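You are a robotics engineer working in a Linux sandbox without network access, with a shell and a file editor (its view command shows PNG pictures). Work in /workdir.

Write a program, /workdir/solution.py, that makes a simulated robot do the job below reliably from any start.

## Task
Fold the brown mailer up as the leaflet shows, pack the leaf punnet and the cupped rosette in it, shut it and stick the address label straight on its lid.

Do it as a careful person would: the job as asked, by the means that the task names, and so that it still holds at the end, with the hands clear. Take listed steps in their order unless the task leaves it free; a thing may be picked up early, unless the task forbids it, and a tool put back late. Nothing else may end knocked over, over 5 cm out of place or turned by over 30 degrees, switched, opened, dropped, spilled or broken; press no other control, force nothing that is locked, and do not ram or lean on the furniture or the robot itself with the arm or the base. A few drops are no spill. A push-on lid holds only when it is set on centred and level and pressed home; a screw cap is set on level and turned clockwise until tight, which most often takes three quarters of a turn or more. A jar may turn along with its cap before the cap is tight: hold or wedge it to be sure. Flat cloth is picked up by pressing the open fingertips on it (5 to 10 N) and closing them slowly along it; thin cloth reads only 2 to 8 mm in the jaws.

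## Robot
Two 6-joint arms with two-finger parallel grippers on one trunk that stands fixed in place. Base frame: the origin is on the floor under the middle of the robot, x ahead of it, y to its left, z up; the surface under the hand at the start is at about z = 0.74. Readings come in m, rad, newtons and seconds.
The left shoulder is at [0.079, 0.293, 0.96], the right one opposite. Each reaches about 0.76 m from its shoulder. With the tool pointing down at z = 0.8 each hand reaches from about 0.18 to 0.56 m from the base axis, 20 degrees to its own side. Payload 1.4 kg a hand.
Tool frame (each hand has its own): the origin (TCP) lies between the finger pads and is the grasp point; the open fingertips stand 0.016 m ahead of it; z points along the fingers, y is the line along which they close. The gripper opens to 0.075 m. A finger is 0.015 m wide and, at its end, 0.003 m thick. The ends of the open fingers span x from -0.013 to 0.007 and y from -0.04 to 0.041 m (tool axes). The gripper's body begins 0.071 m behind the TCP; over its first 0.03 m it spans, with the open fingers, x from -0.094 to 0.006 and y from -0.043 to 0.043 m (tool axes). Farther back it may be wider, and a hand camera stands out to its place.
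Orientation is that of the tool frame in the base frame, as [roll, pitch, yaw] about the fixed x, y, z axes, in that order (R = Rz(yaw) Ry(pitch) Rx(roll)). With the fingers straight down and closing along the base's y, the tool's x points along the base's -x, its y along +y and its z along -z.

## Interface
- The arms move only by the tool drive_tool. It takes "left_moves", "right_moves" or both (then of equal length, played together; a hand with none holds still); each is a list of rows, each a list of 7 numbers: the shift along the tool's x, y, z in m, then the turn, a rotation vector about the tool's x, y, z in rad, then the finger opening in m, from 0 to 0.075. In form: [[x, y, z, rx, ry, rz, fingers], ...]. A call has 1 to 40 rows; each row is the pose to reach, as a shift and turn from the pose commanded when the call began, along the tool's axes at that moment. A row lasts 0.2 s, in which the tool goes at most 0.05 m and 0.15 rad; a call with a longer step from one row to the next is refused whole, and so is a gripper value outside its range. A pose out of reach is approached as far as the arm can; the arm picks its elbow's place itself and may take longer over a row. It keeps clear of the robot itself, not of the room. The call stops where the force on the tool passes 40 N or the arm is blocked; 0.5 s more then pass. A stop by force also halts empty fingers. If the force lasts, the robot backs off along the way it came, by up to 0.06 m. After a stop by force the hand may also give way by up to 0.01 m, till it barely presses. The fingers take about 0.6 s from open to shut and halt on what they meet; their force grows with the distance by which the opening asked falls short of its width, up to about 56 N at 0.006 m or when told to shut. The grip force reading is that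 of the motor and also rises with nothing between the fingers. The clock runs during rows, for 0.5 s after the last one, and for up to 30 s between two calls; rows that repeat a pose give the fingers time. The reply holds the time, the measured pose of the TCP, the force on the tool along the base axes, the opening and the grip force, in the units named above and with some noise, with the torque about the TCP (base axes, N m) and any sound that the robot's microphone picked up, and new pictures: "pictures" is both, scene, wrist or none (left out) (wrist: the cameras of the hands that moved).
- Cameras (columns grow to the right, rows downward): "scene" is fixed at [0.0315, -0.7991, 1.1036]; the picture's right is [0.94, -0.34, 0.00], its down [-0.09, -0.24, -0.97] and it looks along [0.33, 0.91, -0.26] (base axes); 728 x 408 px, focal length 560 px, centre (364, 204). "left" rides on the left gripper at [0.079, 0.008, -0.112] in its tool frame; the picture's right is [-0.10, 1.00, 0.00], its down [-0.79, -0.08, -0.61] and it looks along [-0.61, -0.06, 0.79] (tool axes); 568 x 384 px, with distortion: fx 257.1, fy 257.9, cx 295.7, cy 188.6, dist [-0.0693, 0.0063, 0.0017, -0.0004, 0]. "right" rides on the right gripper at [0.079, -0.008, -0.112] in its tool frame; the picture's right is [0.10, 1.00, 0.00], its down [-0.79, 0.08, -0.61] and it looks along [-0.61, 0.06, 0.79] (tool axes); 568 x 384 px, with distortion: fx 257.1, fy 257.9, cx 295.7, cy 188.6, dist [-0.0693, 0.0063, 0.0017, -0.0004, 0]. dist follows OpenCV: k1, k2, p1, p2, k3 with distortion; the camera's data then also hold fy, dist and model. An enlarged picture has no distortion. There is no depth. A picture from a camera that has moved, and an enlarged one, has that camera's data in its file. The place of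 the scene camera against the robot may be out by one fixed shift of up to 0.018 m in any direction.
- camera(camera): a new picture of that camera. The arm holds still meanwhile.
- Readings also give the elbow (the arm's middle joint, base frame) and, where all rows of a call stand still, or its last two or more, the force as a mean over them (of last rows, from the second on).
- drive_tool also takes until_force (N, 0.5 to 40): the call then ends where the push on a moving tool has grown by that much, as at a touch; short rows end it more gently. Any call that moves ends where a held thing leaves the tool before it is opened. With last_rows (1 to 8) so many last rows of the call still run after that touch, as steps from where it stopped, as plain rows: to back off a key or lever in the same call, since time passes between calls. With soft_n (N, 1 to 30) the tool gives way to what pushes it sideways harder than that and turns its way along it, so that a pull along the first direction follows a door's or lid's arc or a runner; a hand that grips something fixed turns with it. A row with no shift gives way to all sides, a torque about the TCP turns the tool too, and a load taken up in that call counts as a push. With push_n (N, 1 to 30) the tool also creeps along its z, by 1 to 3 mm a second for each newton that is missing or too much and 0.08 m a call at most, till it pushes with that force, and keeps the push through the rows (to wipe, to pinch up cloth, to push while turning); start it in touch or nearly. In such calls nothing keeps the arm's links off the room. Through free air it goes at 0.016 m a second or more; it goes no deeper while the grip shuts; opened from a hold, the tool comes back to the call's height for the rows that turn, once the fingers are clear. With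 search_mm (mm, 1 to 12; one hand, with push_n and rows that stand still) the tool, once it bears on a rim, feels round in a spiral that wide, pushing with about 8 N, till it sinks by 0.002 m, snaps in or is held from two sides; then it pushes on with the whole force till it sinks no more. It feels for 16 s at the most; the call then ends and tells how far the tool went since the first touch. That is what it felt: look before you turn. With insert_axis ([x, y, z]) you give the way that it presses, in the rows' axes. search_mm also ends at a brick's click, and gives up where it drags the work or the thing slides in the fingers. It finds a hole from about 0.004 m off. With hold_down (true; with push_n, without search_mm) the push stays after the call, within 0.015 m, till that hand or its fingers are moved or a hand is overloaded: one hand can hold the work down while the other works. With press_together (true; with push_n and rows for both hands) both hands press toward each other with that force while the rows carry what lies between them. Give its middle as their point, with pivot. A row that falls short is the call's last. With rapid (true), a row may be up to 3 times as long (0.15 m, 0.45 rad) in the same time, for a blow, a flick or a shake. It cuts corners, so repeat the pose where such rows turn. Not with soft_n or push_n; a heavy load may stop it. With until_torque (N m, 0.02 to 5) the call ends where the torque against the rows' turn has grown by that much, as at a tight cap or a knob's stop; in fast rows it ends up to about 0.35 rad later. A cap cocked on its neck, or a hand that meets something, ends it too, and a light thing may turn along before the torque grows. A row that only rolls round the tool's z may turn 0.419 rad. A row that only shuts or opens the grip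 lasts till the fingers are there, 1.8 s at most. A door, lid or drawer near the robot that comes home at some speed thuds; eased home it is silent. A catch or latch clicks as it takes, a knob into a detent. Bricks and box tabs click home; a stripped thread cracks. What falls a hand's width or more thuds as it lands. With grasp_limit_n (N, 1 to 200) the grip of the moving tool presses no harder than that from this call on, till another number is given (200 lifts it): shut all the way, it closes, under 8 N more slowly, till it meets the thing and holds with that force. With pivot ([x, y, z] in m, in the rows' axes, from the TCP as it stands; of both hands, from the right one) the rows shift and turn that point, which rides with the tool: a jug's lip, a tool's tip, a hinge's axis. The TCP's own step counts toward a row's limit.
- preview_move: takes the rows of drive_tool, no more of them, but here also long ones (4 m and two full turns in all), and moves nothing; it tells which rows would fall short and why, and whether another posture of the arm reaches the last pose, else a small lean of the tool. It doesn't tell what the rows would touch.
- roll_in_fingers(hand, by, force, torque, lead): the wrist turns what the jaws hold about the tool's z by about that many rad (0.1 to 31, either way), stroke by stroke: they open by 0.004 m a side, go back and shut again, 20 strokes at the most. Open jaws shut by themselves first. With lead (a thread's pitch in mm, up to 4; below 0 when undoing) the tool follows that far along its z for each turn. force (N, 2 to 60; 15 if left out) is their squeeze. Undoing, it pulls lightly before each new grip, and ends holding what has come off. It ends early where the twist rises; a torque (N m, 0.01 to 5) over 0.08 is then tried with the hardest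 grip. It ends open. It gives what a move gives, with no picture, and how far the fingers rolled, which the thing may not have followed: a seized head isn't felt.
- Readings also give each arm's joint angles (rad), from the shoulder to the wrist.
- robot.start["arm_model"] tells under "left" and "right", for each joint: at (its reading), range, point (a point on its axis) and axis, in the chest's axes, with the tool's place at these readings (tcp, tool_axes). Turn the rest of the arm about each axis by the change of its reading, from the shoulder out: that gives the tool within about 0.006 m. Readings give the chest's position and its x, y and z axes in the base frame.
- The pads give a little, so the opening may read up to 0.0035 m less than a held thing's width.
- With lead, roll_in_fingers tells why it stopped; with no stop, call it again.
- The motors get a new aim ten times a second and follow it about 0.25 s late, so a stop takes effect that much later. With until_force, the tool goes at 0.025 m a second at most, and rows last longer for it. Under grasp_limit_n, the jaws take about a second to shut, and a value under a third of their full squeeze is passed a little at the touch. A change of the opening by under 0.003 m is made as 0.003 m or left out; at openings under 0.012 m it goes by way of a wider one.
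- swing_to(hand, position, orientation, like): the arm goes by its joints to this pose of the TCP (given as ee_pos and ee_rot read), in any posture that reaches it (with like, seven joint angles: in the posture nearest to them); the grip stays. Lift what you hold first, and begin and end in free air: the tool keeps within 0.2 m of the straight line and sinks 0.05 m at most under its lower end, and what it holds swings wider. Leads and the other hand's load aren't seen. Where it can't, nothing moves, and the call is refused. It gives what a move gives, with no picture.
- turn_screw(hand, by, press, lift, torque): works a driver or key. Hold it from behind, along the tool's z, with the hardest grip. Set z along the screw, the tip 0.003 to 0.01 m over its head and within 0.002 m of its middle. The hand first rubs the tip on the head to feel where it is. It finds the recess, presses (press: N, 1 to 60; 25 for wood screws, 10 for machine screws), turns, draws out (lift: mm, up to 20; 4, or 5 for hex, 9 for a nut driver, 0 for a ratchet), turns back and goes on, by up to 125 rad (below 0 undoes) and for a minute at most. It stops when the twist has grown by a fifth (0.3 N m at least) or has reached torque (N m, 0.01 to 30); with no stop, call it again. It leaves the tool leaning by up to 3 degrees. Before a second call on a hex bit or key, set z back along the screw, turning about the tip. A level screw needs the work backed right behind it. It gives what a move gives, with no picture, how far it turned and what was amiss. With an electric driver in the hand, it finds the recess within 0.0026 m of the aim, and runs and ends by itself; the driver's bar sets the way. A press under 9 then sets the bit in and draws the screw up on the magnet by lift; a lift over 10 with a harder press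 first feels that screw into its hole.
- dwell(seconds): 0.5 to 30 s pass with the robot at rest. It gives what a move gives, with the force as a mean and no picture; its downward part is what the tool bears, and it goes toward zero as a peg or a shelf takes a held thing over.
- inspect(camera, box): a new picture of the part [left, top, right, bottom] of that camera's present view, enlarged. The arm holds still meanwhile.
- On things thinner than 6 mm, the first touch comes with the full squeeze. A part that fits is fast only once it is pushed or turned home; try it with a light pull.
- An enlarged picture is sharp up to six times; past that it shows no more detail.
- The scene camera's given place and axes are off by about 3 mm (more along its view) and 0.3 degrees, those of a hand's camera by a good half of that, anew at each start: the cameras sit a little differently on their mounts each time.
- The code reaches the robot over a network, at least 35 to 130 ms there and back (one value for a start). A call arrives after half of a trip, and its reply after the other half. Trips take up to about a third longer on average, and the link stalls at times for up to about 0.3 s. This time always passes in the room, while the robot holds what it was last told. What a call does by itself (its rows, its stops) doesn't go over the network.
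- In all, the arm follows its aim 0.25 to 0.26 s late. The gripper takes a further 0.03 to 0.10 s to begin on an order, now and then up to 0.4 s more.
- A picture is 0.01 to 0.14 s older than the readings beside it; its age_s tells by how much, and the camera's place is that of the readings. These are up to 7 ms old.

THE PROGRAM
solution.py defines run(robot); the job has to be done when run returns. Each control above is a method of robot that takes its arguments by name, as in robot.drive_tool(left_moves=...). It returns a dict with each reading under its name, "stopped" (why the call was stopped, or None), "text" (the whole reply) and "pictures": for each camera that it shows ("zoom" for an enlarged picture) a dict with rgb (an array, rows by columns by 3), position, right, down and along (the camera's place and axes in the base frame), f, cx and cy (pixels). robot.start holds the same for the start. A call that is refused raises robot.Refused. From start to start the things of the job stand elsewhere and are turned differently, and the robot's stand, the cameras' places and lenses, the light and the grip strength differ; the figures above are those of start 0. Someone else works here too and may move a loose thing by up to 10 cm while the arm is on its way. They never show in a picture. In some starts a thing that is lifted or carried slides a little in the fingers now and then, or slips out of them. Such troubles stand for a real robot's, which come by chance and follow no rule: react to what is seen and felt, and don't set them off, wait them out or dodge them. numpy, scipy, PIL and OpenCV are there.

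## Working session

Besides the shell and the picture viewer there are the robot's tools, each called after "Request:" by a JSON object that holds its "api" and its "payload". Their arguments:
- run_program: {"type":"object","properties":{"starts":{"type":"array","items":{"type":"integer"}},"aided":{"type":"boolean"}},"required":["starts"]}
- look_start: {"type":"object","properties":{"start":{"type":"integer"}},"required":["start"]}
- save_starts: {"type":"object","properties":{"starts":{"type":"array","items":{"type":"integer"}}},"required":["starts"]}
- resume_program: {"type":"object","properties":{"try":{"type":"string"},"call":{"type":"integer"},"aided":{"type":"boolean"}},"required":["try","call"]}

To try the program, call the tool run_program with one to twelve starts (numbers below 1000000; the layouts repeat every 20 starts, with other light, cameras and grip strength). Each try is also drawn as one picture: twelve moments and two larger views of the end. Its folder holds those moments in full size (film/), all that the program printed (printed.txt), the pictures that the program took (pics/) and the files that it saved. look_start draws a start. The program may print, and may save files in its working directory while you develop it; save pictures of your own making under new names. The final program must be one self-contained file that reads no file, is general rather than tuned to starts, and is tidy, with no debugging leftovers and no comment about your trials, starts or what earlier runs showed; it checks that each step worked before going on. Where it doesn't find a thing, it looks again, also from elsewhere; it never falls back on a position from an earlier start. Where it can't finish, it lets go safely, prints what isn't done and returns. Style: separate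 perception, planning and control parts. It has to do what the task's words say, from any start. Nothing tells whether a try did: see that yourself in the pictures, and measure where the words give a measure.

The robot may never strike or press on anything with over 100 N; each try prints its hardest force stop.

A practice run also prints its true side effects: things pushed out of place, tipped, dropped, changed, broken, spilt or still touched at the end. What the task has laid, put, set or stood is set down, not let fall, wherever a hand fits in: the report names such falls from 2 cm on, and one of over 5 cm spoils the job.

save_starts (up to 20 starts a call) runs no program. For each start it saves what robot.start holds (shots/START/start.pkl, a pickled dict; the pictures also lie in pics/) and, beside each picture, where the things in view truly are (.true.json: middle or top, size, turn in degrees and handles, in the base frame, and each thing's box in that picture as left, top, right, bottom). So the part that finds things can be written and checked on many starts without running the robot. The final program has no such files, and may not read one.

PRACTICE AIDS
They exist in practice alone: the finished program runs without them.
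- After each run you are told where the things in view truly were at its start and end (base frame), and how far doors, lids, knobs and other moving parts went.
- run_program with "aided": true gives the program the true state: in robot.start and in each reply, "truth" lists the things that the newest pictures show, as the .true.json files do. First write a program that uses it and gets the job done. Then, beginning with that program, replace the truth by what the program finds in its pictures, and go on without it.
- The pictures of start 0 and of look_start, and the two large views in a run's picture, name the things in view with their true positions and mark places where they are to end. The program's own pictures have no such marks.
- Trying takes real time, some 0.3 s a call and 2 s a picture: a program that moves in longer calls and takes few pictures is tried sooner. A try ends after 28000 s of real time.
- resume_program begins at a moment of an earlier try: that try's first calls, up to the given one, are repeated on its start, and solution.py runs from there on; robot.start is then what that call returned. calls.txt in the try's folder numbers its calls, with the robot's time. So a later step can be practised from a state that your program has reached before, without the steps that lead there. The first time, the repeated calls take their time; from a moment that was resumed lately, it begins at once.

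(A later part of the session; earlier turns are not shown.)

```bash
cd /workdir; wc -l src/*.py; cat src/a_geom.py src/b_body.py src/b_box.py src/b_scene.py
```

```text
   182 src/a_geom.py
   108 src/b_body.py
    90 src/b_box.py
    30 src/b_scene.py
    90 src/c_cam.py
   197 src/d_flat.py
    95 src/d_things.py
   157 src/d_track.py
    59 src/e_plan.py
   211 src/e_stroke.py
   239 src/f_ctl.py
   172 src/g_folds.py
    25 src/h_goods.py
   127 src/i_lid.py
    36 src/j_label.py
   136 src/k_hands.py
    85 src/l_eye.py
  2039 total
import copy
import itertools
import re
from functools import partial

import cv2
import numpy as np
from scipy.optimize import least_squares
from scipy.spatial.transform import Rotation

# ======================================================================
# Geometry and arm kinematics
# ======================================================================

X, Y, Z = np.eye(3)
MM = 0.001
DEG = np.pi / 180
HANDS = ("left", "right")
OTHER = {"left": "right", "right": "left"}


class Trouble(Exception):
    """A step cannot be done, or did not work."""


def unit(v):
    v = np.asarray(v, float)
    return v / np.linalg.norm(v)


def rot_about(k, angle):
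    """Rotations about the k-th axis; like most functions here, for one angle or for an array of them."""
    i, j = (k + 1) % 3, (k + 2) % 3
    R = np.zeros(np.shape(angle) + (3, 3))
    R[..., k, k] = 1
    R[..., i, i] = R[..., j, j] = np.cos(angle)
    R[..., j, i] = np.sin(angle)
    R[..., i, j] = -R[..., j, i]
    return R


rot_x, rot_y, rot_z = (partial(rot_about, k) for k in range(3))


def from_rotvec(v):
    return cv2.Rodrigues(np.array(v, float))[0]


def to_rotvec(R):
    return Rotation.from_matrix(R).as_rotvec()


def pose(R, p):
    T = np.zeros(np.broadcast_shapes(np.shape(R)[:-2], np.shape(p)[:-1]) + (4, 4))
    T[..., :3, :3], T[..., :3, 3], T[..., 3, 3] = R, p, 1
    return T


def shift(p):
    return pose(np.eye(3), p)


def twist(x):
    """The pose made of the shift x[:3] and the rotation vector x[3:6]."""
    return pose(from_rotvec(x[3:6]), x[:3])


def untwist(T):
    return np.concatenate([T[..., :3, 3], to_rotvec(T[..., :3, :3])], -1)


inv = np.linalg.inv


def level_pose(x, y, z, yaw):
    return pose(rot_z(yaw), np.stack(np.broadcast_arrays(x, y, z), -1))


def grid(*ranges):
    """All combinations of the values, one array for each range."""
    return [values.ravel() for values in np.meshgrid(*ranges)]


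def apply(T, points):
    points = np.asarray(points, float)
    offset = T[..., None, :3, 3] if points.ndim > 1 else T[..., :3, 3]
    return points @ T[..., :3, :3].swapaxes(-1, -2) + offset


def heading(a):
    return np.array([np.cos(a), np.sin(a), 0.0])


def yaw_of(T):
    return np.arctan2(T[..., 1, 0], T[..., 0, 0])


def wrap(a):
    return (a + np.pi) % (2 * np.pi) - np.pi


DOWN = np.diag([-1.0, 1.0, -1.0])
SHOULDER = {"left": np.array([0.06, 0.3, 0.96]), "right": np.array([0.06, -0.3, 0.96])}
SHOULDER_OFFSET, UPPER_ARM, WRIST_LINK = 0.02, 0.264, 0.074
FOREARM, FOREARM_BEND = np.hypot(0.245, 0.06), np.arctan2(0.06, 0.245)
WRIST_TO_TCP = np.array([0.044, 0.0, 0.1663])
JOINT_LOW = np.array([-2.58, -1.535, FOREARM_BEND + 0.2, -1.535, 0.035, -2.059])
JOINT_HIGH = np.array([2.58, 2.059, 3.054, 1.535, 3.106, 2.059])
TIP = np.array([-0.001, 0.0, 0.016])


def chain(hand, q):
    """Points on the six joint axes, the axes, and the pose of the TCP."""
    q1, q2, q3, q4, q5, q6 = np.moveaxis(q, -1, 0)
    turret = rot_z(q1)
    shoulder = SHOULDER[hand] + turret[..., 0] * SHOULDER_OFFSET
    elbow = shoulder + (turret @ rot_y(q2))[..., 2] * UPPER_ARM
    wrist = elbow + (turret @ rot_y(q2 + q3 - FOREARM_BEND))[..., 2] * FOREARM
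    pitched = turret @ rot_y(q2 + q3 + q4 - np.pi)
    centre = wrist - pitched[..., 2] * WRIST_LINK
    yawed = pitched @ rot_x(np.pi / 2 - q5)
    R = yawed @ rot_z(-q6) @ DOWN
    points = np.stack([np.broadcast_to(SHOULDER[hand], centre.shape), shoulder, elbow, wrist, centre, centre], -2)
    directions = np.stack([turret[..., 2], *[turret[..., 1]] * 3, -pitched[..., 0], -yawed[..., 2]], -2)
    return points, directions, pose(R, centre + R @ WRIST_TO_TCP)


def forward(hand, q):
    return chain(hand, q)[2]


def jacobian(hand, q, point=TIP):
    points, directions, T = chain(hand, q)
    return np.vstack([np.cross(directions, apply(T, point) - points).T, directions.T])


def inverse(hand, T):
    """Joint angles for a pose of the TCP. Where the arm is too short, it is stretched toward the pose."""
    R = T[..., :3, :3]
    x, y, z = np.moveaxis(T[..., :3, 3] - R @ WRIST_TO_TCP - SHOULDER[hand], -1, 0)
    turret = np.arctan2(y, x)
    local = rot_z(-turret) @ R
    yaw = -np.arcsin(np.clip(local[..., 1, 2], -1, 1))
    pitch = np.arctan2(-local[..., 0, 2], -local[..., 2, 2])
    out, up = np.hypot(x, y) - SHOULDER_OFFSET + WRIST_LINK * np.sin(pitch), z + WRIST_LINK * np.cos(pitch)
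    bend = np.arccos(np.clip((out * out + up * up - UPPER_ARM ** 2 - FOREARM ** 2) / (2 * UPPER_ARM * FOREARM), -1, 1))
    q2 = np.arctan2(out, up) - np.arctan2(FOREARM * np.sin(bend), UPPER_ARM + FOREARM * np.cos(bend))
    q3 = bend + FOREARM_BEND
    rest = rot_x(yaw) @ rot_y(-pitch) @ local @ DOWN
    roll = -np.arctan2(rest[..., 1, 0], rest[..., 0, 0])
    return np.stack([turret, q2, q3, pitch + np.pi - q2 - q3, yaw + np.pi / 2, roll], -1)


def joint_margin(q):
    return np.minimum(q - JOINT_LOW, JOINT_HIGH - q).min(-1)


def gravity_torque(hand, q):
    """A rough figure for the torque that the arm's own weight puts on each joint."""
    points, directions, T = chain(hand, q)
    p, torque = np.moveaxis(points, -2, 0), np.zeros(np.shape(q))
    for mass, centre, count in ((1.5, (p[1] + p[2]) / 2, 2), (1.0, (p[2] + p[3]) / 2, 3), (0.8, p[4], 4),
                                (0.75, p[4] + 0.07 * T[..., :3, 2], 6)):
        lever = centre[..., None, :] - points
        torque[..., :count] += 9.81 * mass * (directions[..., 1] * lever[..., 0] - directions[..., 0] * lever[..., 1])[..., :count]
    return torque


def read_pose(reply, hand):
    return pose(Rotation.from_euler("xyz", reply[hand + "_ee_rot"]).as_matrix(), reply[hand + "_ee_pos"])


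def tip_pose(R, p, point=TIP):
    """The pose of the TCP that puts a point of the tool at p."""
    return pose(R, np.asarray(p, float) - R @ point)


def blend(A, B, t, point=TIP):
    """A pose between A and B, such that the given point of the tool goes straight."""
    R = A[:3, :3] @ from_rotvec(t * to_rotvec(A[:3, :3].T @ B[:3, :3]))
    return tip_pose(R, (1 - t) * apply(A, point) + t * apply(B, point), point)



# ======================================================================
# The robot's shape, as balls
# ======================================================================

def ball_row(a, b, count):
    """Evenly spaced balls (x, y, z, radius) from a to b, given in mm."""
    return np.linspace(a, b, count) * MM


FINGER_BALLS = np.vstack([
    ball_row((-1, 1.5, 12, 4.5), (-3, 5, -17, 7.5), 5), ball_row((-5, 7, -28, 9.5), (-8, 12, -58, 13), 3),
    ball_row((-10, 2, 4, 4.5), (-33, 5, -21, 6), 5), ball_row((-19, 5, -18, 8), (-30, 11, -56, 13), 3),
    ball_row((-40, 6, -32, 8), (-58, 9, -50, 10), 3), ball_row((-52, 12, -60, 12), (-88, 11, -61, 10), 3)])
PALM_BALLS = np.vstack([
    *(ball_row((-82, y, -80, 14), (-6, y, -80, 14), 5) for y in (-30, 0, 30)),
    ball_row((-44, 0, -105, 33), (-44, 0, -166, 35), 3), ball_row((-82, 0, -98, 16), (-82, 0, -98, 16), 1)])
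CAMERA_BALLS = {hand: np.vstack([ball_row((0, 0, -118, 9), (62, 6 * side, -120, 8), 5),
                                 ball_row((82, 8 * side, -120, 17), (82, 8 * side, -120, 17), 1)])
                for hand, side in (("left", 1), ("right", -1))}
WRIST_BALLS = np.vstack([ball_row((72, 0, 0, 40), (62, 0, 35, 40), 2), ball_row((0, 0, 74, 46), (30, 0, 60, 40), 2)])
FOREARM_BALLS = ball_row((-60, 0, 0, 42), (-60, 0, 245, 38), 6)
UPPER_ARM_BALLS = ball_row((0, 0, 0, 50), (0, 0, 264, 50), 5)
RAIL_BALLS = ball_row((-12, -24, -66, 12), (-12, 24, -66, 12), 5)
ARM_FEET = np.vstack([ball_row((0, 0, -80, 55), (0, 0, -20, 60), 3) + [*SHOULDER[hand], 0] for hand in HANDS])


def hand_balls(hand, opening):
    """The gripper in its tool frame."""
    finger = FINGER_BALLS + [0, opening / 2, 0, 0]
    return np.vstack([finger, finger * [1, -1, 1, 1], PALM_BALLS, CAMERA_BALLS[hand]])


def moved_balls(T, balls):
    centres = apply(T, balls[:, :3])
    return np.concatenate([centres, np.broadcast_to(balls[:, 3:], centres.shape[:-1] + (1,))], -1)


def arm_balls(hand, q, opening):
    """Gripper, wrist, forearm and upper arm in the base frame."""
    points, directions, T = chain(hand, q)
    back, side = -directions[..., 4, :], directions[..., 3, :]
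    wrist = pose(np.stack([back, side, np.cross(back, side)], -1), points[..., 4, :])
    forearm = pose(rot_z(q[..., 0]) @ rot_y(q[..., 1] + q[..., 2]), points[..., 2, :])
    upper_arm = pose(rot_z(q[..., 0]) @ rot_y(q[..., 1]), points[..., 1, :])
    return np.concatenate([moved_balls(T, hand_balls(hand, opening)), moved_balls(wrist, WRIST_BALLS),
                           moved_balls(forearm, FOREARM_BALLS), moved_balls(upper_arm, UPPER_ARM_BALLS)], -2)


def gap_between(a, b):
    """The least distance between the balls `a` (or each of several such sets) and the balls `b`."""
    squares = (a[..., :3] ** 2).sum(-1, keepdims=True) + (b[:, :3] ** 2).sum(1) - 2 * a[..., :3] @ b[:, :3].T
    return (np.sqrt(np.maximum(squares, 0)) - a[..., 3:] - b[:, 3]).min((-1, -2))


class Slab:
    """A convex outline in the plane z = 0 of some frame, with a thickness."""

    def __init__(self, outline, thickness):
        corners = cv2.convexHull(np.array(outline, np.float32)[:, :2].copy())[:, 0].astype(float)
        sides = np.roll(corners, -1, 0) - corners
        normals = sides[:, ::-1] * [1, -1] / np.linalg.norm(sides, axis=1, keepdims=True)
        self.corners, self.thickness = corners, thickness
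        self.planes = np.vstack([(0, 0, 1, 0), np.c_[normals, np.zeros(len(sides)), -(normals * corners).sum(1)]])


def cuboid(length, width, height):
    return Slab(np.array([(1, 1), (-1, 1), (-1, -1), (1, -1)]) * [length / 2, width / 2], height)


class Blocks:
    """Obstacles by name, each a pose and a slab."""

    def __init__(self, slabs):
        self.names = list(slabs)
        self.planes = [(slab.planes @ inv(T)).astype(np.float32) for T, slab in slabs.values()]
        self.half = [np.float32(slab.thickness / 2) for _, slab in slabs.values()]

    def distances(self, balls):
        """The distance of each ball (columns) from each obstacle (rows)."""
        centres, radii = np.c_[balls[:, :3], np.ones(len(balls))].T.astype(np.float32), balls[:, 3].astype(np.float32)
        rows = []
        for planes, half in zip(self.planes, self.half):
            heights = planes @ centres
            beside, above = heights[1:].max(0), np.abs(heights[0]) - half
            outside = np.sqrt(np.maximum(beside, 0) ** 2 + np.maximum(above, 0) ** 2)
            rows.append(outside + np.minimum(np.maximum(beside, above), 0) - radii)
        return np.array(rows)

    def gaps(self, balls):
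        """The least distance of each obstacle from a set of balls, or from each of several sets."""
        return self.distances(balls.reshape(-1, 4)).reshape(-1, *balls.shape[:-1]).min(-1)

    def cover(self, eye, points):
        """Which points are hidden from the eye."""
        rays, hidden = (points - eye).T.astype(np.float32), np.zeros(len(points), bool)
        for planes, half in zip(self.planes, self.half):
            planes = np.vstack([planes[0] * sign - [0, 0, 0, half] for sign in (1, -1)] + [planes[1:]])
            closing = planes[:, :3] @ rays
            at = -(planes @ [*eye, 1])[:, None] / np.where(closing == 0, 1e-9, closing)
            hidden |= np.where(closing < 0, at, 0).max(0) < np.where(closing < 0, 1, at).min(0, initial=1)
        return hidden


PLINTH = (shift([0.0, 0.0, 0.82]), cuboid(0.344, 1.1, 0.09))
TABLE_TOP, CARD = 0.74, 0.003



# ======================================================================
# The mailer: panels on creases. Its frame has u to the right, v toward the lid and w up.
# ======================================================================

BACKING = 0.03


class Panel:
    """A panel of the blank: its outline when flat, and the crease on which it folds up (given in mm)."""

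    def __init__(self, parent, crease, outward, outline):
        self.parent = parent
        self.outward = np.array([*outward, 0.0])
        self.axis = np.cross(self.outward, Z)
        self.crease = self.outward * crease * MM
        self.outline = np.c_[np.array(outline) * MM, np.zeros(len(outline))]
        self.slab, self.thick_slab = Slab(self.outline, CARD), Slab(self.outline, CARD + BACKING)

    def fold(self, angle):
        R = from_rotvec(self.axis * angle)
        return pose(R, self.crease - R @ self.crease)


def mirrored(half):
    return [*half, *((-u, v) for u, v in half[::-1])]


PANELS = {
    "base": Panel(None, 0, (0, 1), mirrored([(83.3, -49), (83.3, 49)])),
    "front": Panel("base", 49, (0, -1), mirrored([(80, -49), (80, -112.9), (11.5, -112.9), (8, -104)])),
    "back": Panel("base", 49, (0, 1), mirrored([(80, 49), (80, 112.9), (72.3, 112.9), (72.3, 111.6)])),
    "lid": Panel("back", 111.6, (0, 1), mirrored([(72.2, 111.6), (72.2, 206.4)])),
    "tuck": Panel("lid", 206.4, (0, 1), mirrored([(67.6, 206.4), (67.6, 245), (66.2, 251), (61.4, 258.6),
                                                  (54, 263.7), (48, 265)]))}
SIDE = {"left": -1, "right": 1}
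for side_name, side_sign in SIDE.items():
    for part, holder, place, corners in (
            ("outer", "base", 83.3, [(83.3, -50.6), (147.6, -50.6), (147.6, 50.6), (83.3, 50.6)]),
            ("top", side_name + " outer", 146.3, [(146.3, -46.5), (153.1, -46.5), (153.1, 46.5), (146.3, 46.5)]),
            ("inner", side_name + " top", 153.1, [(153.1, -46.5), (214.6, -43.7), (214.6, 43.7), (153.1, 46.5)]),
            ("front ear", "front", 80, [(80, -53.3), (80, -110.2), (100.3, -109.3), (125.1, -94.6), (125.1, -56.9),
                                        (121.3, -53.3)]),
            ("back ear", "back", 80, [(80, 53.3), (121.3, 53.3), (125.1, 56.9), (125.1, 94.6), (100.3, 109.3),
                                      (80, 110.2)]),
            ("wing", "lid", 72.2, [(72.2, 116.4), (81, 117.1), (90.6, 120.7), (106, 131.8), (126.3, 155.8),
                                   (126.3, 182.1), (72.2, 201.4)])):
        PANELS[f"{side_name} {part}"] = Panel(holder, place, (side_sign, 0), [(side_sign * u, v) for u, v in corners])


def family(name):
    """A panel and all that hang on it."""
    return [name, *(member for child, panel in PANELS.items() if panel.parent == name for member in family(child))]


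class Mailer:
    """Where the mailer is, and how far each crease is folded."""

    def __init__(self, T, angles=None):
        self.pose = T
        self.angles = {name: 0.0 for name in PANELS} | (angles or {})

    def folded(self, **degrees):
        return Mailer(self.pose, self.angles | {name: angle * DEG for name, angle in degrees.items()})

    def placed(self, T):
        return Mailer(T, self.angles)

    def site(self):
        """Its pose without any tilt."""
        return level_pose(*self.pose[:2, 3], TABLE_TOP + CARD / 2, yaw_of(self.pose))

    def degrees(self, name):
        return self.angles[name] / DEG

    def toward(self, other, t):
        angles = {name: a + t * (other.angles[name] - a) for name, a in self.angles.items()}
        return Mailer(blend(self.pose, other.pose, t, np.zeros(3)), angles)

    def poses(self):
        """For each panel, what takes its points from the flat blank to the base frame."""
        poses = {None: self.pose}
        for name, panel in PANELS.items():
            poses[name] = poses[panel.parent] @ panel.fold(self.angles[name])
        return poses

    def boxes(self):
        poses = self.poses()
        return {name: (poses[name], panel.slab) for name, panel in PANELS.items()}


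# ======================================================================
# The things round the mailer
# ======================================================================

BOARD_TOP, FEEDER_TOP, LEAFLET_LEAN = 0.752, 0.815, 30 * DEG
LABEL_SIZE = np.array([62, 72]) * MM
SHAPES = {
    "leaflet": (pose(rot_x(-LEAFLET_LEAN), np.zeros(3)) @ shift([0, 0.01, 0.16]), cuboid(0.44, 0.02, 0.32)),
    "feeder": (shift([0, 0.047, -0.038]), cuboid(0.12, 0.118, 0.075)),
    "label": (np.eye(4), cuboid(*LABEL_SIZE, 0.002)),
    "board": (shift([0, 0, -0.006]), cuboid(0.13, 0.22, 0.012)),
    "punnet": (shift([0, 0, 0.0085]), cuboid(0.085, 0.052, 0.017)),
    "rosette": (shift([0, 0, 0.0115]), cuboid(0.048, 0.048, 0.023))}
UNEXPLORED = {"table top": (shift([0.5, 0, TABLE_TOP]), cuboid(2, 2, 0.17)),
              "far side": (level_pose(0.53, 0, TABLE_TOP, -np.pi / 2) @ SHAPES["leaflet"][0], cuboid(2, 0.02, 0.32))}


class Scene:
    """Where the mailer and the other things are, as far as is known."""

    def __init__(self):
        self.mailer = Mailer(level_pose(0.32, 0, TABLE_TOP + CARD / 2, -np.pi / 2))
        self.places = {}
        self.explored = False

    def things(self, without=()):
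        found = {name: (T @ SHAPES[name][0], SHAPES[name][1]) for name, T in self.places.items() if name not in without}
        return found if self.explored else found | UNEXPLORED
```

```bash
cd /workdir; cat src/c_cam.py src/d_things.py src/d_track.py
```

```text
# ======================================================================
# Perception: cameras
# ======================================================================

class Picture:
    """A picture with its lens and the pose of its camera in the base frame."""

    def __init__(self, data):
        self.rgb = np.asarray(data["rgb"])
        self.height, self.width = self.rgb.shape[:2]
        self.focal = np.array([data["f"], data.get("fy", data["f"])], float)
        self.centre = np.array([data["cx"], data["cy"]], float)
        self.dist = None if data.get("dist") is None else np.asarray(data["dist"], float)
        U, _, V = np.linalg.svd(np.array([data["right"], data["down"], data["along"]], float).T)
        self.pose = pose(U @ V, data["position"])
        self.depth = np.full((self.height, self.width), 9, np.float32)

    def pixels(self, points):
        """Where points given in the camera's frame appear."""
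        depth = np.maximum(points[..., 2], 1e-3)
        x, y = points[..., 0] / depth, points[..., 1] / depth
        if self.dist is not None:
            k1, k2, p1, p2, k3 = self.dist
            r2 = np.minimum(x * x + y * y, 4.0)
            gain = 1 + r2 * (k1 + r2 * (k2 + r2 * k3))
            x, y = (x * gain + 2 * p1 * x * y + p2 * (r2 + 2 * x * x),
                    y * gain + p1 * (r2 + 2 * y * y) + 2 * p2 * x * y)
        return self.centre + self.focal * np.stack([x, y], -1)

    def project(self, points):
        return self.pixels(apply(inv(self.pose), points))

    def rays(self, pixels):
        """Directions of sight in the base frame."""
        seen = (np.asarray(pixels, float) - self.centre) / self.focal
        x, y = seen[..., 0], seen[..., 1]
        if self.dist is not None:
            k1, k2, p1, p2, k3 = self.dist
            for _ in range(8):
                r2 = x * x + y * y
                gain = 1 + r2 * (k1 + r2 * (k2 + r2 * k3))
                x, y = ((seen[..., 0] - 2 * p1 * x * y - p2 * (r2 + 2 * x * x)) / gain,
                        (seen[..., 1] - p1 * (r2 + 2 * y * y) - 2 * p2 * x * y) / gain)
        return np.stack([x, y, np.ones_like(x)], -1) @ self.pose[:3, :3].T

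    def on_level(self, pixels, z):
        rays = self.rays(pixels)
        return self.pose[:3, 3] + rays * ((z - self.pose[2, 3]) / rays[..., 2:3])

    def hide(self, balls):
        """Note how far each pixel sees before it meets the plinth or one of the balls."""
        rays = self.rays(np.stack(np.meshgrid(np.arange(1.5, self.width, 4), np.arange(1.5, self.height, 4)), -1))
        rays /= np.linalg.norm(rays, axis=2, keepdims=True)
        eye, radii = self.pose[:3, 3], balls[:, 3] + 1.5 * MM
        along = rays @ (balls[:, :3] - eye).T
        met = (along > radii) & (((balls[:, :3] - eye) ** 2).sum(1) - along ** 2 < radii ** 2)
        depth = np.where(met, along - radii, 9).min(2)
        depth[Blocks({"plinth": PLINTH}).cover(eye, eye + 2 * rays.reshape(-1, 3)).reshape(depth.shape)] = 0
        depth = cv2.erode(depth.astype(np.float32), np.ones((2, 2), np.uint8))
        self.depth = cv2.resize(depth, (self.width, self.height), interpolation=cv2.INTER_NEAREST)
        self.depth[:4] = self.depth[-4:] = self.depth[:, :4] = self.depth[:, -4:] = 0

    def sees(self, points):
        """Which points, given in the camera's frame, are in the picture and not behind the robot."""
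        ahead = (points[..., 2] > 0.02) & (np.hypot(points[..., 0], points[..., 1]) < 1.7 * points[..., 2])
        return ahead & (sample(self.depth, self.pixels(points), 0.0) > np.linalg.norm(points, axis=-1))

    def brightness(self, blur):
        return np.log(cv2.GaussianBlur(self.rgb.astype(np.float32).sum(2), (0, 0), blur) + 30)

    def level_view(self, image, z, corner, size, cell):
        """An image of this camera redrawn on a level plane (rows along x), and where it is valid."""
        i, j = np.meshgrid(np.arange(size[0]), np.arange(size[1]), indexing="ij")
        points = apply(inv(self.pose), np.stack([corner[0] + i * cell, corner[1] + j * cell, np.full(i.shape, z)], -1))
        return sample(image, self.pixels(points)), self.sees(points)


def sample(image, pixels, outside=None):
    """Values of an image at fractional pixels."""
    shape = pixels.shape[:-1]
    flat = np.clip(pixels.reshape(-1, 2), -1e4, 1e4).astype(np.float32)
    count = len(flat)
    if count == 0:
        return np.zeros(shape + image.shape[2:], image.dtype)
    flat = np.resize(flat, (-(-count // 512), 512, 2))
    border = cv2.BORDER_REPLICATE if outside is None else cv2.BORDER_CONSTANT
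    values = cv2.remap(image, flat, None, cv2.INTER_LINEAR, borderMode=border, borderValue=outside or 0)
    return values.reshape((-1,) + image.shape[2:])[:count].reshape(shape + image.shape[2:])



# ======================================================================
# Perception: the other things, by their patterns of colour
# ======================================================================

def tint(rgb, blur):
    """Brightness and two hues on a log scale, so that differences do not depend on the light."""
    mix = np.array([[0.2, 0.25, 0.15], [1.3, -1.3, 0], [0.4, 0.4, -0.8]], np.float32)
    return np.log(cv2.GaussianBlur(rgb.astype(np.float32), (0, 0), blur) + 12) @ mix.T


class Look:
    """How a thing looks: patches (u, v, width, length, colour) on a ground, in mm; one without a length is a disc.

    At each scale, coarse to fine, it is told by pairs of nearby points whose colours differ.
    """

    def __init__(self, ground, patches, scales, plane=np.eye(4)):
        self.scales, self.plane = np.array(scales) * MM, plane
        self.radius = max(np.hypot(abs(u) + width / 2, abs(v) + length / 2) for u, v, width, length, _ in patches) * MM
        cell = self.scales[-1] / 2
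        steps = np.arange(-self.radius - 3 * self.scales[0], self.radius + 3 * self.scales[0], cell)
        us, vs = np.meshgrid(steps / MM, steps / MM)
        canvas = np.full(us.shape + (3,), ground)
        for u, v, width, length, colour in patches:
            inside = np.maximum(np.abs(us - u) / width, np.abs(vs - v) / length) if length else np.hypot(us - u, vs - v) / width
            canvas[inside < 0.5] = colour
        self.pairs = [self._pairs(tint(canvas, 0.6 * scale / cell), steps[0], cell, scale) for scale in self.scales]

    def _pairs(self, painting, corner, cell, scale):
        u, v, turn = grid(*[np.arange(-self.radius, self.radius, scale / 2)] * 2, np.arange(8) * np.pi / 8)
        middles, halves = np.c_[u, v], scale * np.c_[np.cos(turn), np.sin(turn)]
        ends = np.stack([middles + halves, middles - halves])
        differences = np.subtract(*sample(painting, (ends - corner) / cell))
        strengths = np.linalg.norm(differences, axis=1)
        left, chosen = np.flatnonzero(strengths > 0.16), []
        while len(left):
            chosen.append(left[strengths[left].argmax()])
            left = left[np.linalg.norm(middles[left] - middles[chosen[-1]], axis=1) > 2.1 * scale]
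        return apply(self.plane, np.pad(ends[:, chosen], ((0, 0), (0, 0), (0, 1)))), differences[chosen]

    def rate(self, pictures, poses, level):
        """How well the pictures show the thing at each pose, up to 1."""
        ends, wanted = self.pairs[level]
        size = np.linalg.norm(wanted, axis=1)
        total, count = 0, 0.3 * len(size)
        for picture in pictures:
            local = (inv(picture.pose) @ poses).astype(np.float32)
            distance = np.median(np.linalg.norm(local[:, :3, 3], axis=1))
            image = tint(picture.rgb, max(0.5 * self.scales[level] * picture.focal[0] / distance, 0.5))
            points = [apply(local, end).astype(np.float32) for end in ends]
            found = sample(image, picture.pixels(points[0])) - sample(image, picture.pixels(points[1]))
            along = (found * wanted).sum(2) / size
            astray = np.sqrt(np.maximum((found ** 2).sum(2) - along ** 2, 0))
            seen = picture.sees((points[0] + points[1]) / 2)
            total += (np.tanh(1.5 * np.maximum(along - 0.7 * astray, -0.2 * size) / size) * seen).sum(1)
            count += seen.sum(1)
        return total / count

    def refine(self, pictures, poses):
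        """The best pose near the given ones, and its rating."""
        last = len(self.scales) - 1
        for level, step in [*enumerate(self.scales / 2), (last, self.scales[-1] / 4), (last, self.scales[-1] / 10)]:
            u, v, turn = grid(*[np.arange(-2, 3) * step] * 3)
            tried = poses[:, None] @ level_pose(u, v, 0, turn / self.radius)
            ratings = self.rate(pictures, tried.reshape(-1, 4, 4), level).reshape(len(poses), -1)
            best = np.argsort(-ratings.max(1))[:1 + len(poses) // 3]
            poses = tried[best, ratings[best].argmax(1)]
        return poses[0], ratings.max()

    def search(self, pictures, frame, reach, turn):
        """The best pose within (u, v) `reach` and the angle `turn` of a frame, and its rating."""
        step = 1.3 * self.scales[0]
        u, v, yaw = grid(*(np.linspace(-span, span, 2 * int(span / by) + 1) * (span >= by)
                           for span, by in ((reach[0], step), (reach[1], step), (turn, 1.5 * step / self.radius))))
        poses = frame @ level_pose(u, v, 0, yaw)
        ratings = np.concatenate([self.rate(pictures, part, 0) for part in np.array_split(poses, 1 + len(poses) // 20000)])
        return self.refine(pictures, poses[np.argsort(-ratings)[:24]])


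WOOD, BOARD, KRAFT, WHITE = (118, 98, 75), (88, 64, 47), (190, 160, 118), (240, 242, 240)
LABEL_PATCHES = [(0, 0, 62, 72, WHITE), (0, 0, 50, 22, (208, 210, 208)), (0, -24, 42, 13, (150, 152, 152)),
                 (0, 26.5, 62, 19, (91, 152, 94)), (0, 26.5, 52, 7, (150, 190, 150))]
LEAVES = [(u, 0, 14, 38, colour) for u, colour in ((-28, (120, 160, 90)), (-9, (220, 155, 145)), (10, (140, 165, 175)),
                                                   (28, (135, 105, 130)))]
LOOKS = {
    "leaflet": Look((125, 105, 85), [(0, 159, 430, 318, (205, 192, 168))], (24, 12, 6), pose(rot_x(np.pi / 2 - LEAFLET_LEAN), np.zeros(3))),
    "label": Look(WOOD, [(0, 50.5, 118, 109, (90, 94, 98)), *LABEL_PATCHES], (9, 4, 2, 1)),
    "loose label": Look(KRAFT, LABEL_PATCHES, (6, 3, 1.5, 1)),
    "board": Look(WOOD, [(0, 0, 130, 220, BOARD), (0, -50, 80, 48, (150, 135, 120)), (0, 50, 42, 0, (140, 100, 92))], (12, 6, 3)),
    "punnet": Look(BOARD, [(0, 0, 85, 52, (180, 135, 88)), (0, 0, 81, 48, (95, 72, 52)), *LEAVES], (7, 3.5, 1.6, 1),
                   shift(0.017 * Z)),
    "rosette": Look(BOARD, [(0, 0, 49, 0, (170, 165, 150)), (0, 0, 45.5, 0, (85, 76, 64)), (0, 0, 35, 0, (155, 95, 95))],
                    (6, 3, 1.5, 1), shift(0.019 * Z))}


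# ======================================================================
# Perception: the partly folded mailer, by the borders of its panels
# ======================================================================

def border_samples(step=0.007):
    """Points round both faces of every panel: the panel, the point, the border's direction, the crease it lies on."""
    names, rows = list(PANELS), []
    for k, (name, panel) in enumerate(PANELS.items()):
        hinged = [other for other in names[1:] if name in (other, PANELS[other].parent)]
        for a, b in zip(panel.outline, np.roll(panel.outline, -1, 0)):
            along, count = unit(b - a), int(np.linalg.norm(b - a) / step)
            inward = np.cross(Z, along) * np.sign(np.cross(Z, along) @ (panel.outline.mean(0) - a))
            for point in a + np.outer((np.arange(count) + 0.5) / max(count, 1), b - a):
                crease = next((names.index(other) for other in hinged if abs(along @ PANELS[other].axis) > 0.99
                               and abs((point - PANELS[other].crease) @ PANELS[other].outward) < 2 * MM), 0)
                rows.append((k, point - Z * CARD / 2, along, crease))
                rows.append((k, point + Z * CARD / 2 + inward * 1.6 * MM * (crease > 0), along, crease))
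    return map(np.array, zip(*rows))


BORDER_PANEL, BORDER_POINT, BORDER_WAY, BORDER_CREASE = border_samples()


def borders_of(names):
    return np.isin(np.array(list(PANELS))[BORDER_PANEL], list(names))


def borders(mailer):
    """The border points in the base frame, and for each a point 1 mm farther along the border."""
    poses = np.array(list(mailer.poses().values())[1:])[BORDER_PANEL]
    return np.array([(poses[:, :3, :3] @ p[..., None])[..., 0] + poses[:, :3, 3]
                     for p in (BORDER_POINT, BORDER_POINT + BORDER_WAY * MM)])


class EdgeMap:
    """The edges of a picture, each as a vector at twice its angle, whose length is near 1 where it is clear."""

    def __init__(self, picture, middle, things):
        self.picture, self.things, self.offset = picture, things, np.zeros(2)
        self.scale = picture.focal[0] / np.linalg.norm(picture.pose[:3, 3] - middle) * MM
        self.width = max(0.9, 0.4 * self.scale)
        image = tint(picture.rgb, self.width) * np.float32([1, 0.6, 0.6])
        dx, dy = (cv2.Sobel(image, cv2.CV_32F, *order) * self.width / 8 for order in ((1, 0), (0, 1)))
        xx, yy, xy = (dx * dx).sum(2), (dy * dy).sum(2), (dx * dy).sum(2)
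        strongest = cv2.dilate(xx + yy, np.ones((2 * round(1.6 * self.width) + 1,) * 2, np.uint8))
        self.fields = {0: np.dstack([xx - yy, 2 * xy]) / (strongest + 0.011 ** 2)[..., None]}
        for blur in (1, 2.5):
            gain = np.hypot(blur * self.scale, self.width) / self.width
            self.fields[blur] = np.tanh(cv2.GaussianBlur(self.fields[0], (0, 0), blur * self.scale) * gain)

    def visible(self, mailer, points, among):
        """The indices of those borders among the given ones that the picture shows."""
        eye, angles = self.picture.pose[:3, 3], np.array(list(mailer.angles.values()))
        sharp = (BORDER_CREASE == 0) | (np.abs(angles[BORDER_CREASE]) > 25 * DEG)
        which = np.flatnonzero(among & sharp & self.picture.sees(apply(inv(self.picture.pose), points[0])))
        rays = points[0, which] - eye
        rays /= np.linalg.norm(rays, axis=1, keepdims=True)
        end_on = np.abs((rays * (points[1] - points[0])[which]).sum(1)) > 0.93 * MM
        return which[~end_on & ~Blocks(mailer.boxes() | self.things).cover(eye, points[0, which] - 0.8 * MM * rays)]

    def place(self, points):
        """The pixels of border points, and the directions across the borders."""
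        at, ahead = self.picture.project(points) + self.offset
        across = (ahead - at)[..., ::-1] * [-1, 1]
        return at, across / (np.linalg.norm(across, axis=-1, keepdims=True) + 1e-9)

    def strength(self, at, across, blur):
        field = sample(self.fields[blur], at, 0.0)
        return field[..., 0] * (across[..., 0] ** 2 - across[..., 1] ** 2) + 2 * field[..., 1] * across.prod(-1)


class Tracker:
    """Fits the mailer to pictures, near an expected state; `spreads` tells how far (degrees) some creases may be out."""

    def __init__(self, pictures, expected, spreads, things):
        self.mailer = self.expected = expected
        self.loose = [name for name in PANELS if spreads.get(name, 0) > 3]
        self.spreads = {name: spreads.get(name, 1.0) * DEG for name in list(PANELS)[1:]}
        self.maps = [EdgeMap(picture, expected.pose[:3, 3], things) for picture in pictures]

    def fit(self, reach, turn):
        """Search within `reach` and the angle `turn` of the expected pose."""
        self._find_pose(reach, turn)
        for blur, widths in ((2.5, (3, 2, 1.5)), (1, (1.5, 1, 1, 0.7, 0.7))):
            for name in self.loose:
                self._find_angle(name, blur)
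            for width in widths:
                self._polish(width, reach, turn)
        return self.mailer

    def strengths(self, mailer, names, blur):
        points, among = borders(mailer), borders_of(names)
        return np.concatenate([edges.strength(*edges.place(points[:, edges.visible(mailer, points, among)]), blur)
                               for edges in self.maps])

    def support(self, names=PANELS):
        """How well the pictures bear out the borders of these panels, from 0 to 1."""
        found = self.strengths(self.mailer, names, 1)
        return found.sum() / (len(found) + 6)

    def _find_pose(self, reach, turn):
        u, v, yaw = grid(*(np.arange(-span, span + 1e-6, by) for span, by in ((reach, 0.004), (reach, 0.004), (turn, 2 * DEG))))
        poses = self.mailer.pose @ level_pose(u, v, 0, yaw)
        points = borders(self.mailer)
        sure = ~borders_of(member for name in self.loose for member in family(name))
        ratings = -((u ** 2 + v ** 2) / reach ** 2 + (yaw / turn) ** 2)
        for edges in self.maps:
            which = edges.visible(self.mailer, points, sure)
            which = which[::1 + len(which) * len(poses) // 1500000]
            moved = np.array([apply(poses @ inv(self.mailer.pose), p) for p in points[:, which]], np.float32)
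            ratings += edges.strength(*edges.place(moved), 2.5).sum(1)
        self.mailer = self.mailer.placed(poses[ratings.argmax()])

    def _find_angle(self, name, blur):
        later = [member for other in self.loose if other in family(name)[1:] for member in family(other)]
        names = [member for member in family(name) if blur < 2 or member not in later]
        lever = max((PANELS[member].outline - PANELS[name].crease).dot(PANELS[name].outward).max() for member in names)
        spread = self.spreads[name]
        offsets = np.arange(-2.6 * spread, 2.6 * spread, 1.5 * blur * MM / lever)
        tried = [self.mailer.folded(**{name: angle / DEG}) for angle in self.expected.angles[name] + offsets]
        ratings = [(self.strengths(mailer, names, blur) - 0.2).sum() for mailer in tried] - 0.8 * (offsets / spread) ** 2
        self.mailer = tried[np.argmax(ratings)]

    def _changed(self, x):
        angles = {name: self.mailer.angles[name] + by for name, by in zip(self.spreads, x[6:])}
        return Mailer(self.mailer.pose @ twist(x[:6]), angles)

    def _polish(self, width, reach, turn):
        """One step that draws each border toward the edges within about `width` mm of it."""
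        size, points = 6 + len(self.spreads), borders(self.mailer)
        nudged = np.array([borders(self._changed(1e-4 * e))[0] for e in np.eye(size)])
        astray = np.r_[untwist(inv(self.expected.site()) @ self.mailer.pose), [self.mailer.angles[n] - self.expected.angles[n] for n in self.spreads],
                       np.ravel([edges.offset for edges in self.maps])]
        spread = np.r_[reach, reach, 0.8 * MM, 0.8 * DEG, 0.8 * DEG, turn, list(self.spreads.values()),
                       np.repeat([0.8 * edges.scale for edges in self.maps], 2)]
        rows, targets = [np.diag(1 / spread)], [-astray / spread]
        for k, edges in enumerate(self.maps):
            which = edges.visible(self.mailer, points, True)
            at, across = edges.place(points[:, which])
            steps = np.linspace(-2.5, 2.5, 21) * width * edges.scale
            pull = np.maximum(edges.strength(at[:, None] + steps[:, None] * across[:, None], across[:, None], 0), 0) ** 2
            pull *= np.exp(-0.5 * np.linspace(-2.5, 2.5, 21) ** 2) * (steps[1] - steps[0]) / edges.width
            weight = np.sqrt(pull.sum(1) / (pull.sum(1) + 0.3)) / (2.5 * width * edges.scale)
            slopes = np.zeros((len(which), len(spread)))
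            slopes[:, :size] = ((edges.picture.project(nudged[:, which]) + edges.offset - at) * across).sum(2).T / 1e-4
            slopes[:, size + 2 * k:size + 2 * k + 2] = across
            rows.append(slopes * weight[:, None])
            targets.append(weight * (pull @ steps) / (pull.sum(1) + 1e-6))
        A = np.vstack(rows)
        covariance = inv(A.T @ A)
        step = covariance @ A.T @ np.concatenate(targets)
        self.doubt = dict(zip(["u", "v", "w", "pitch", "roll", "yaw", *self.spreads], np.sqrt(np.diag(covariance))))
        self.mailer = self._changed(step[:size])
        for edges, by in zip(self.maps, step[size:].reshape(-1, 2)):
            edges.offset = edges.offset + by
```

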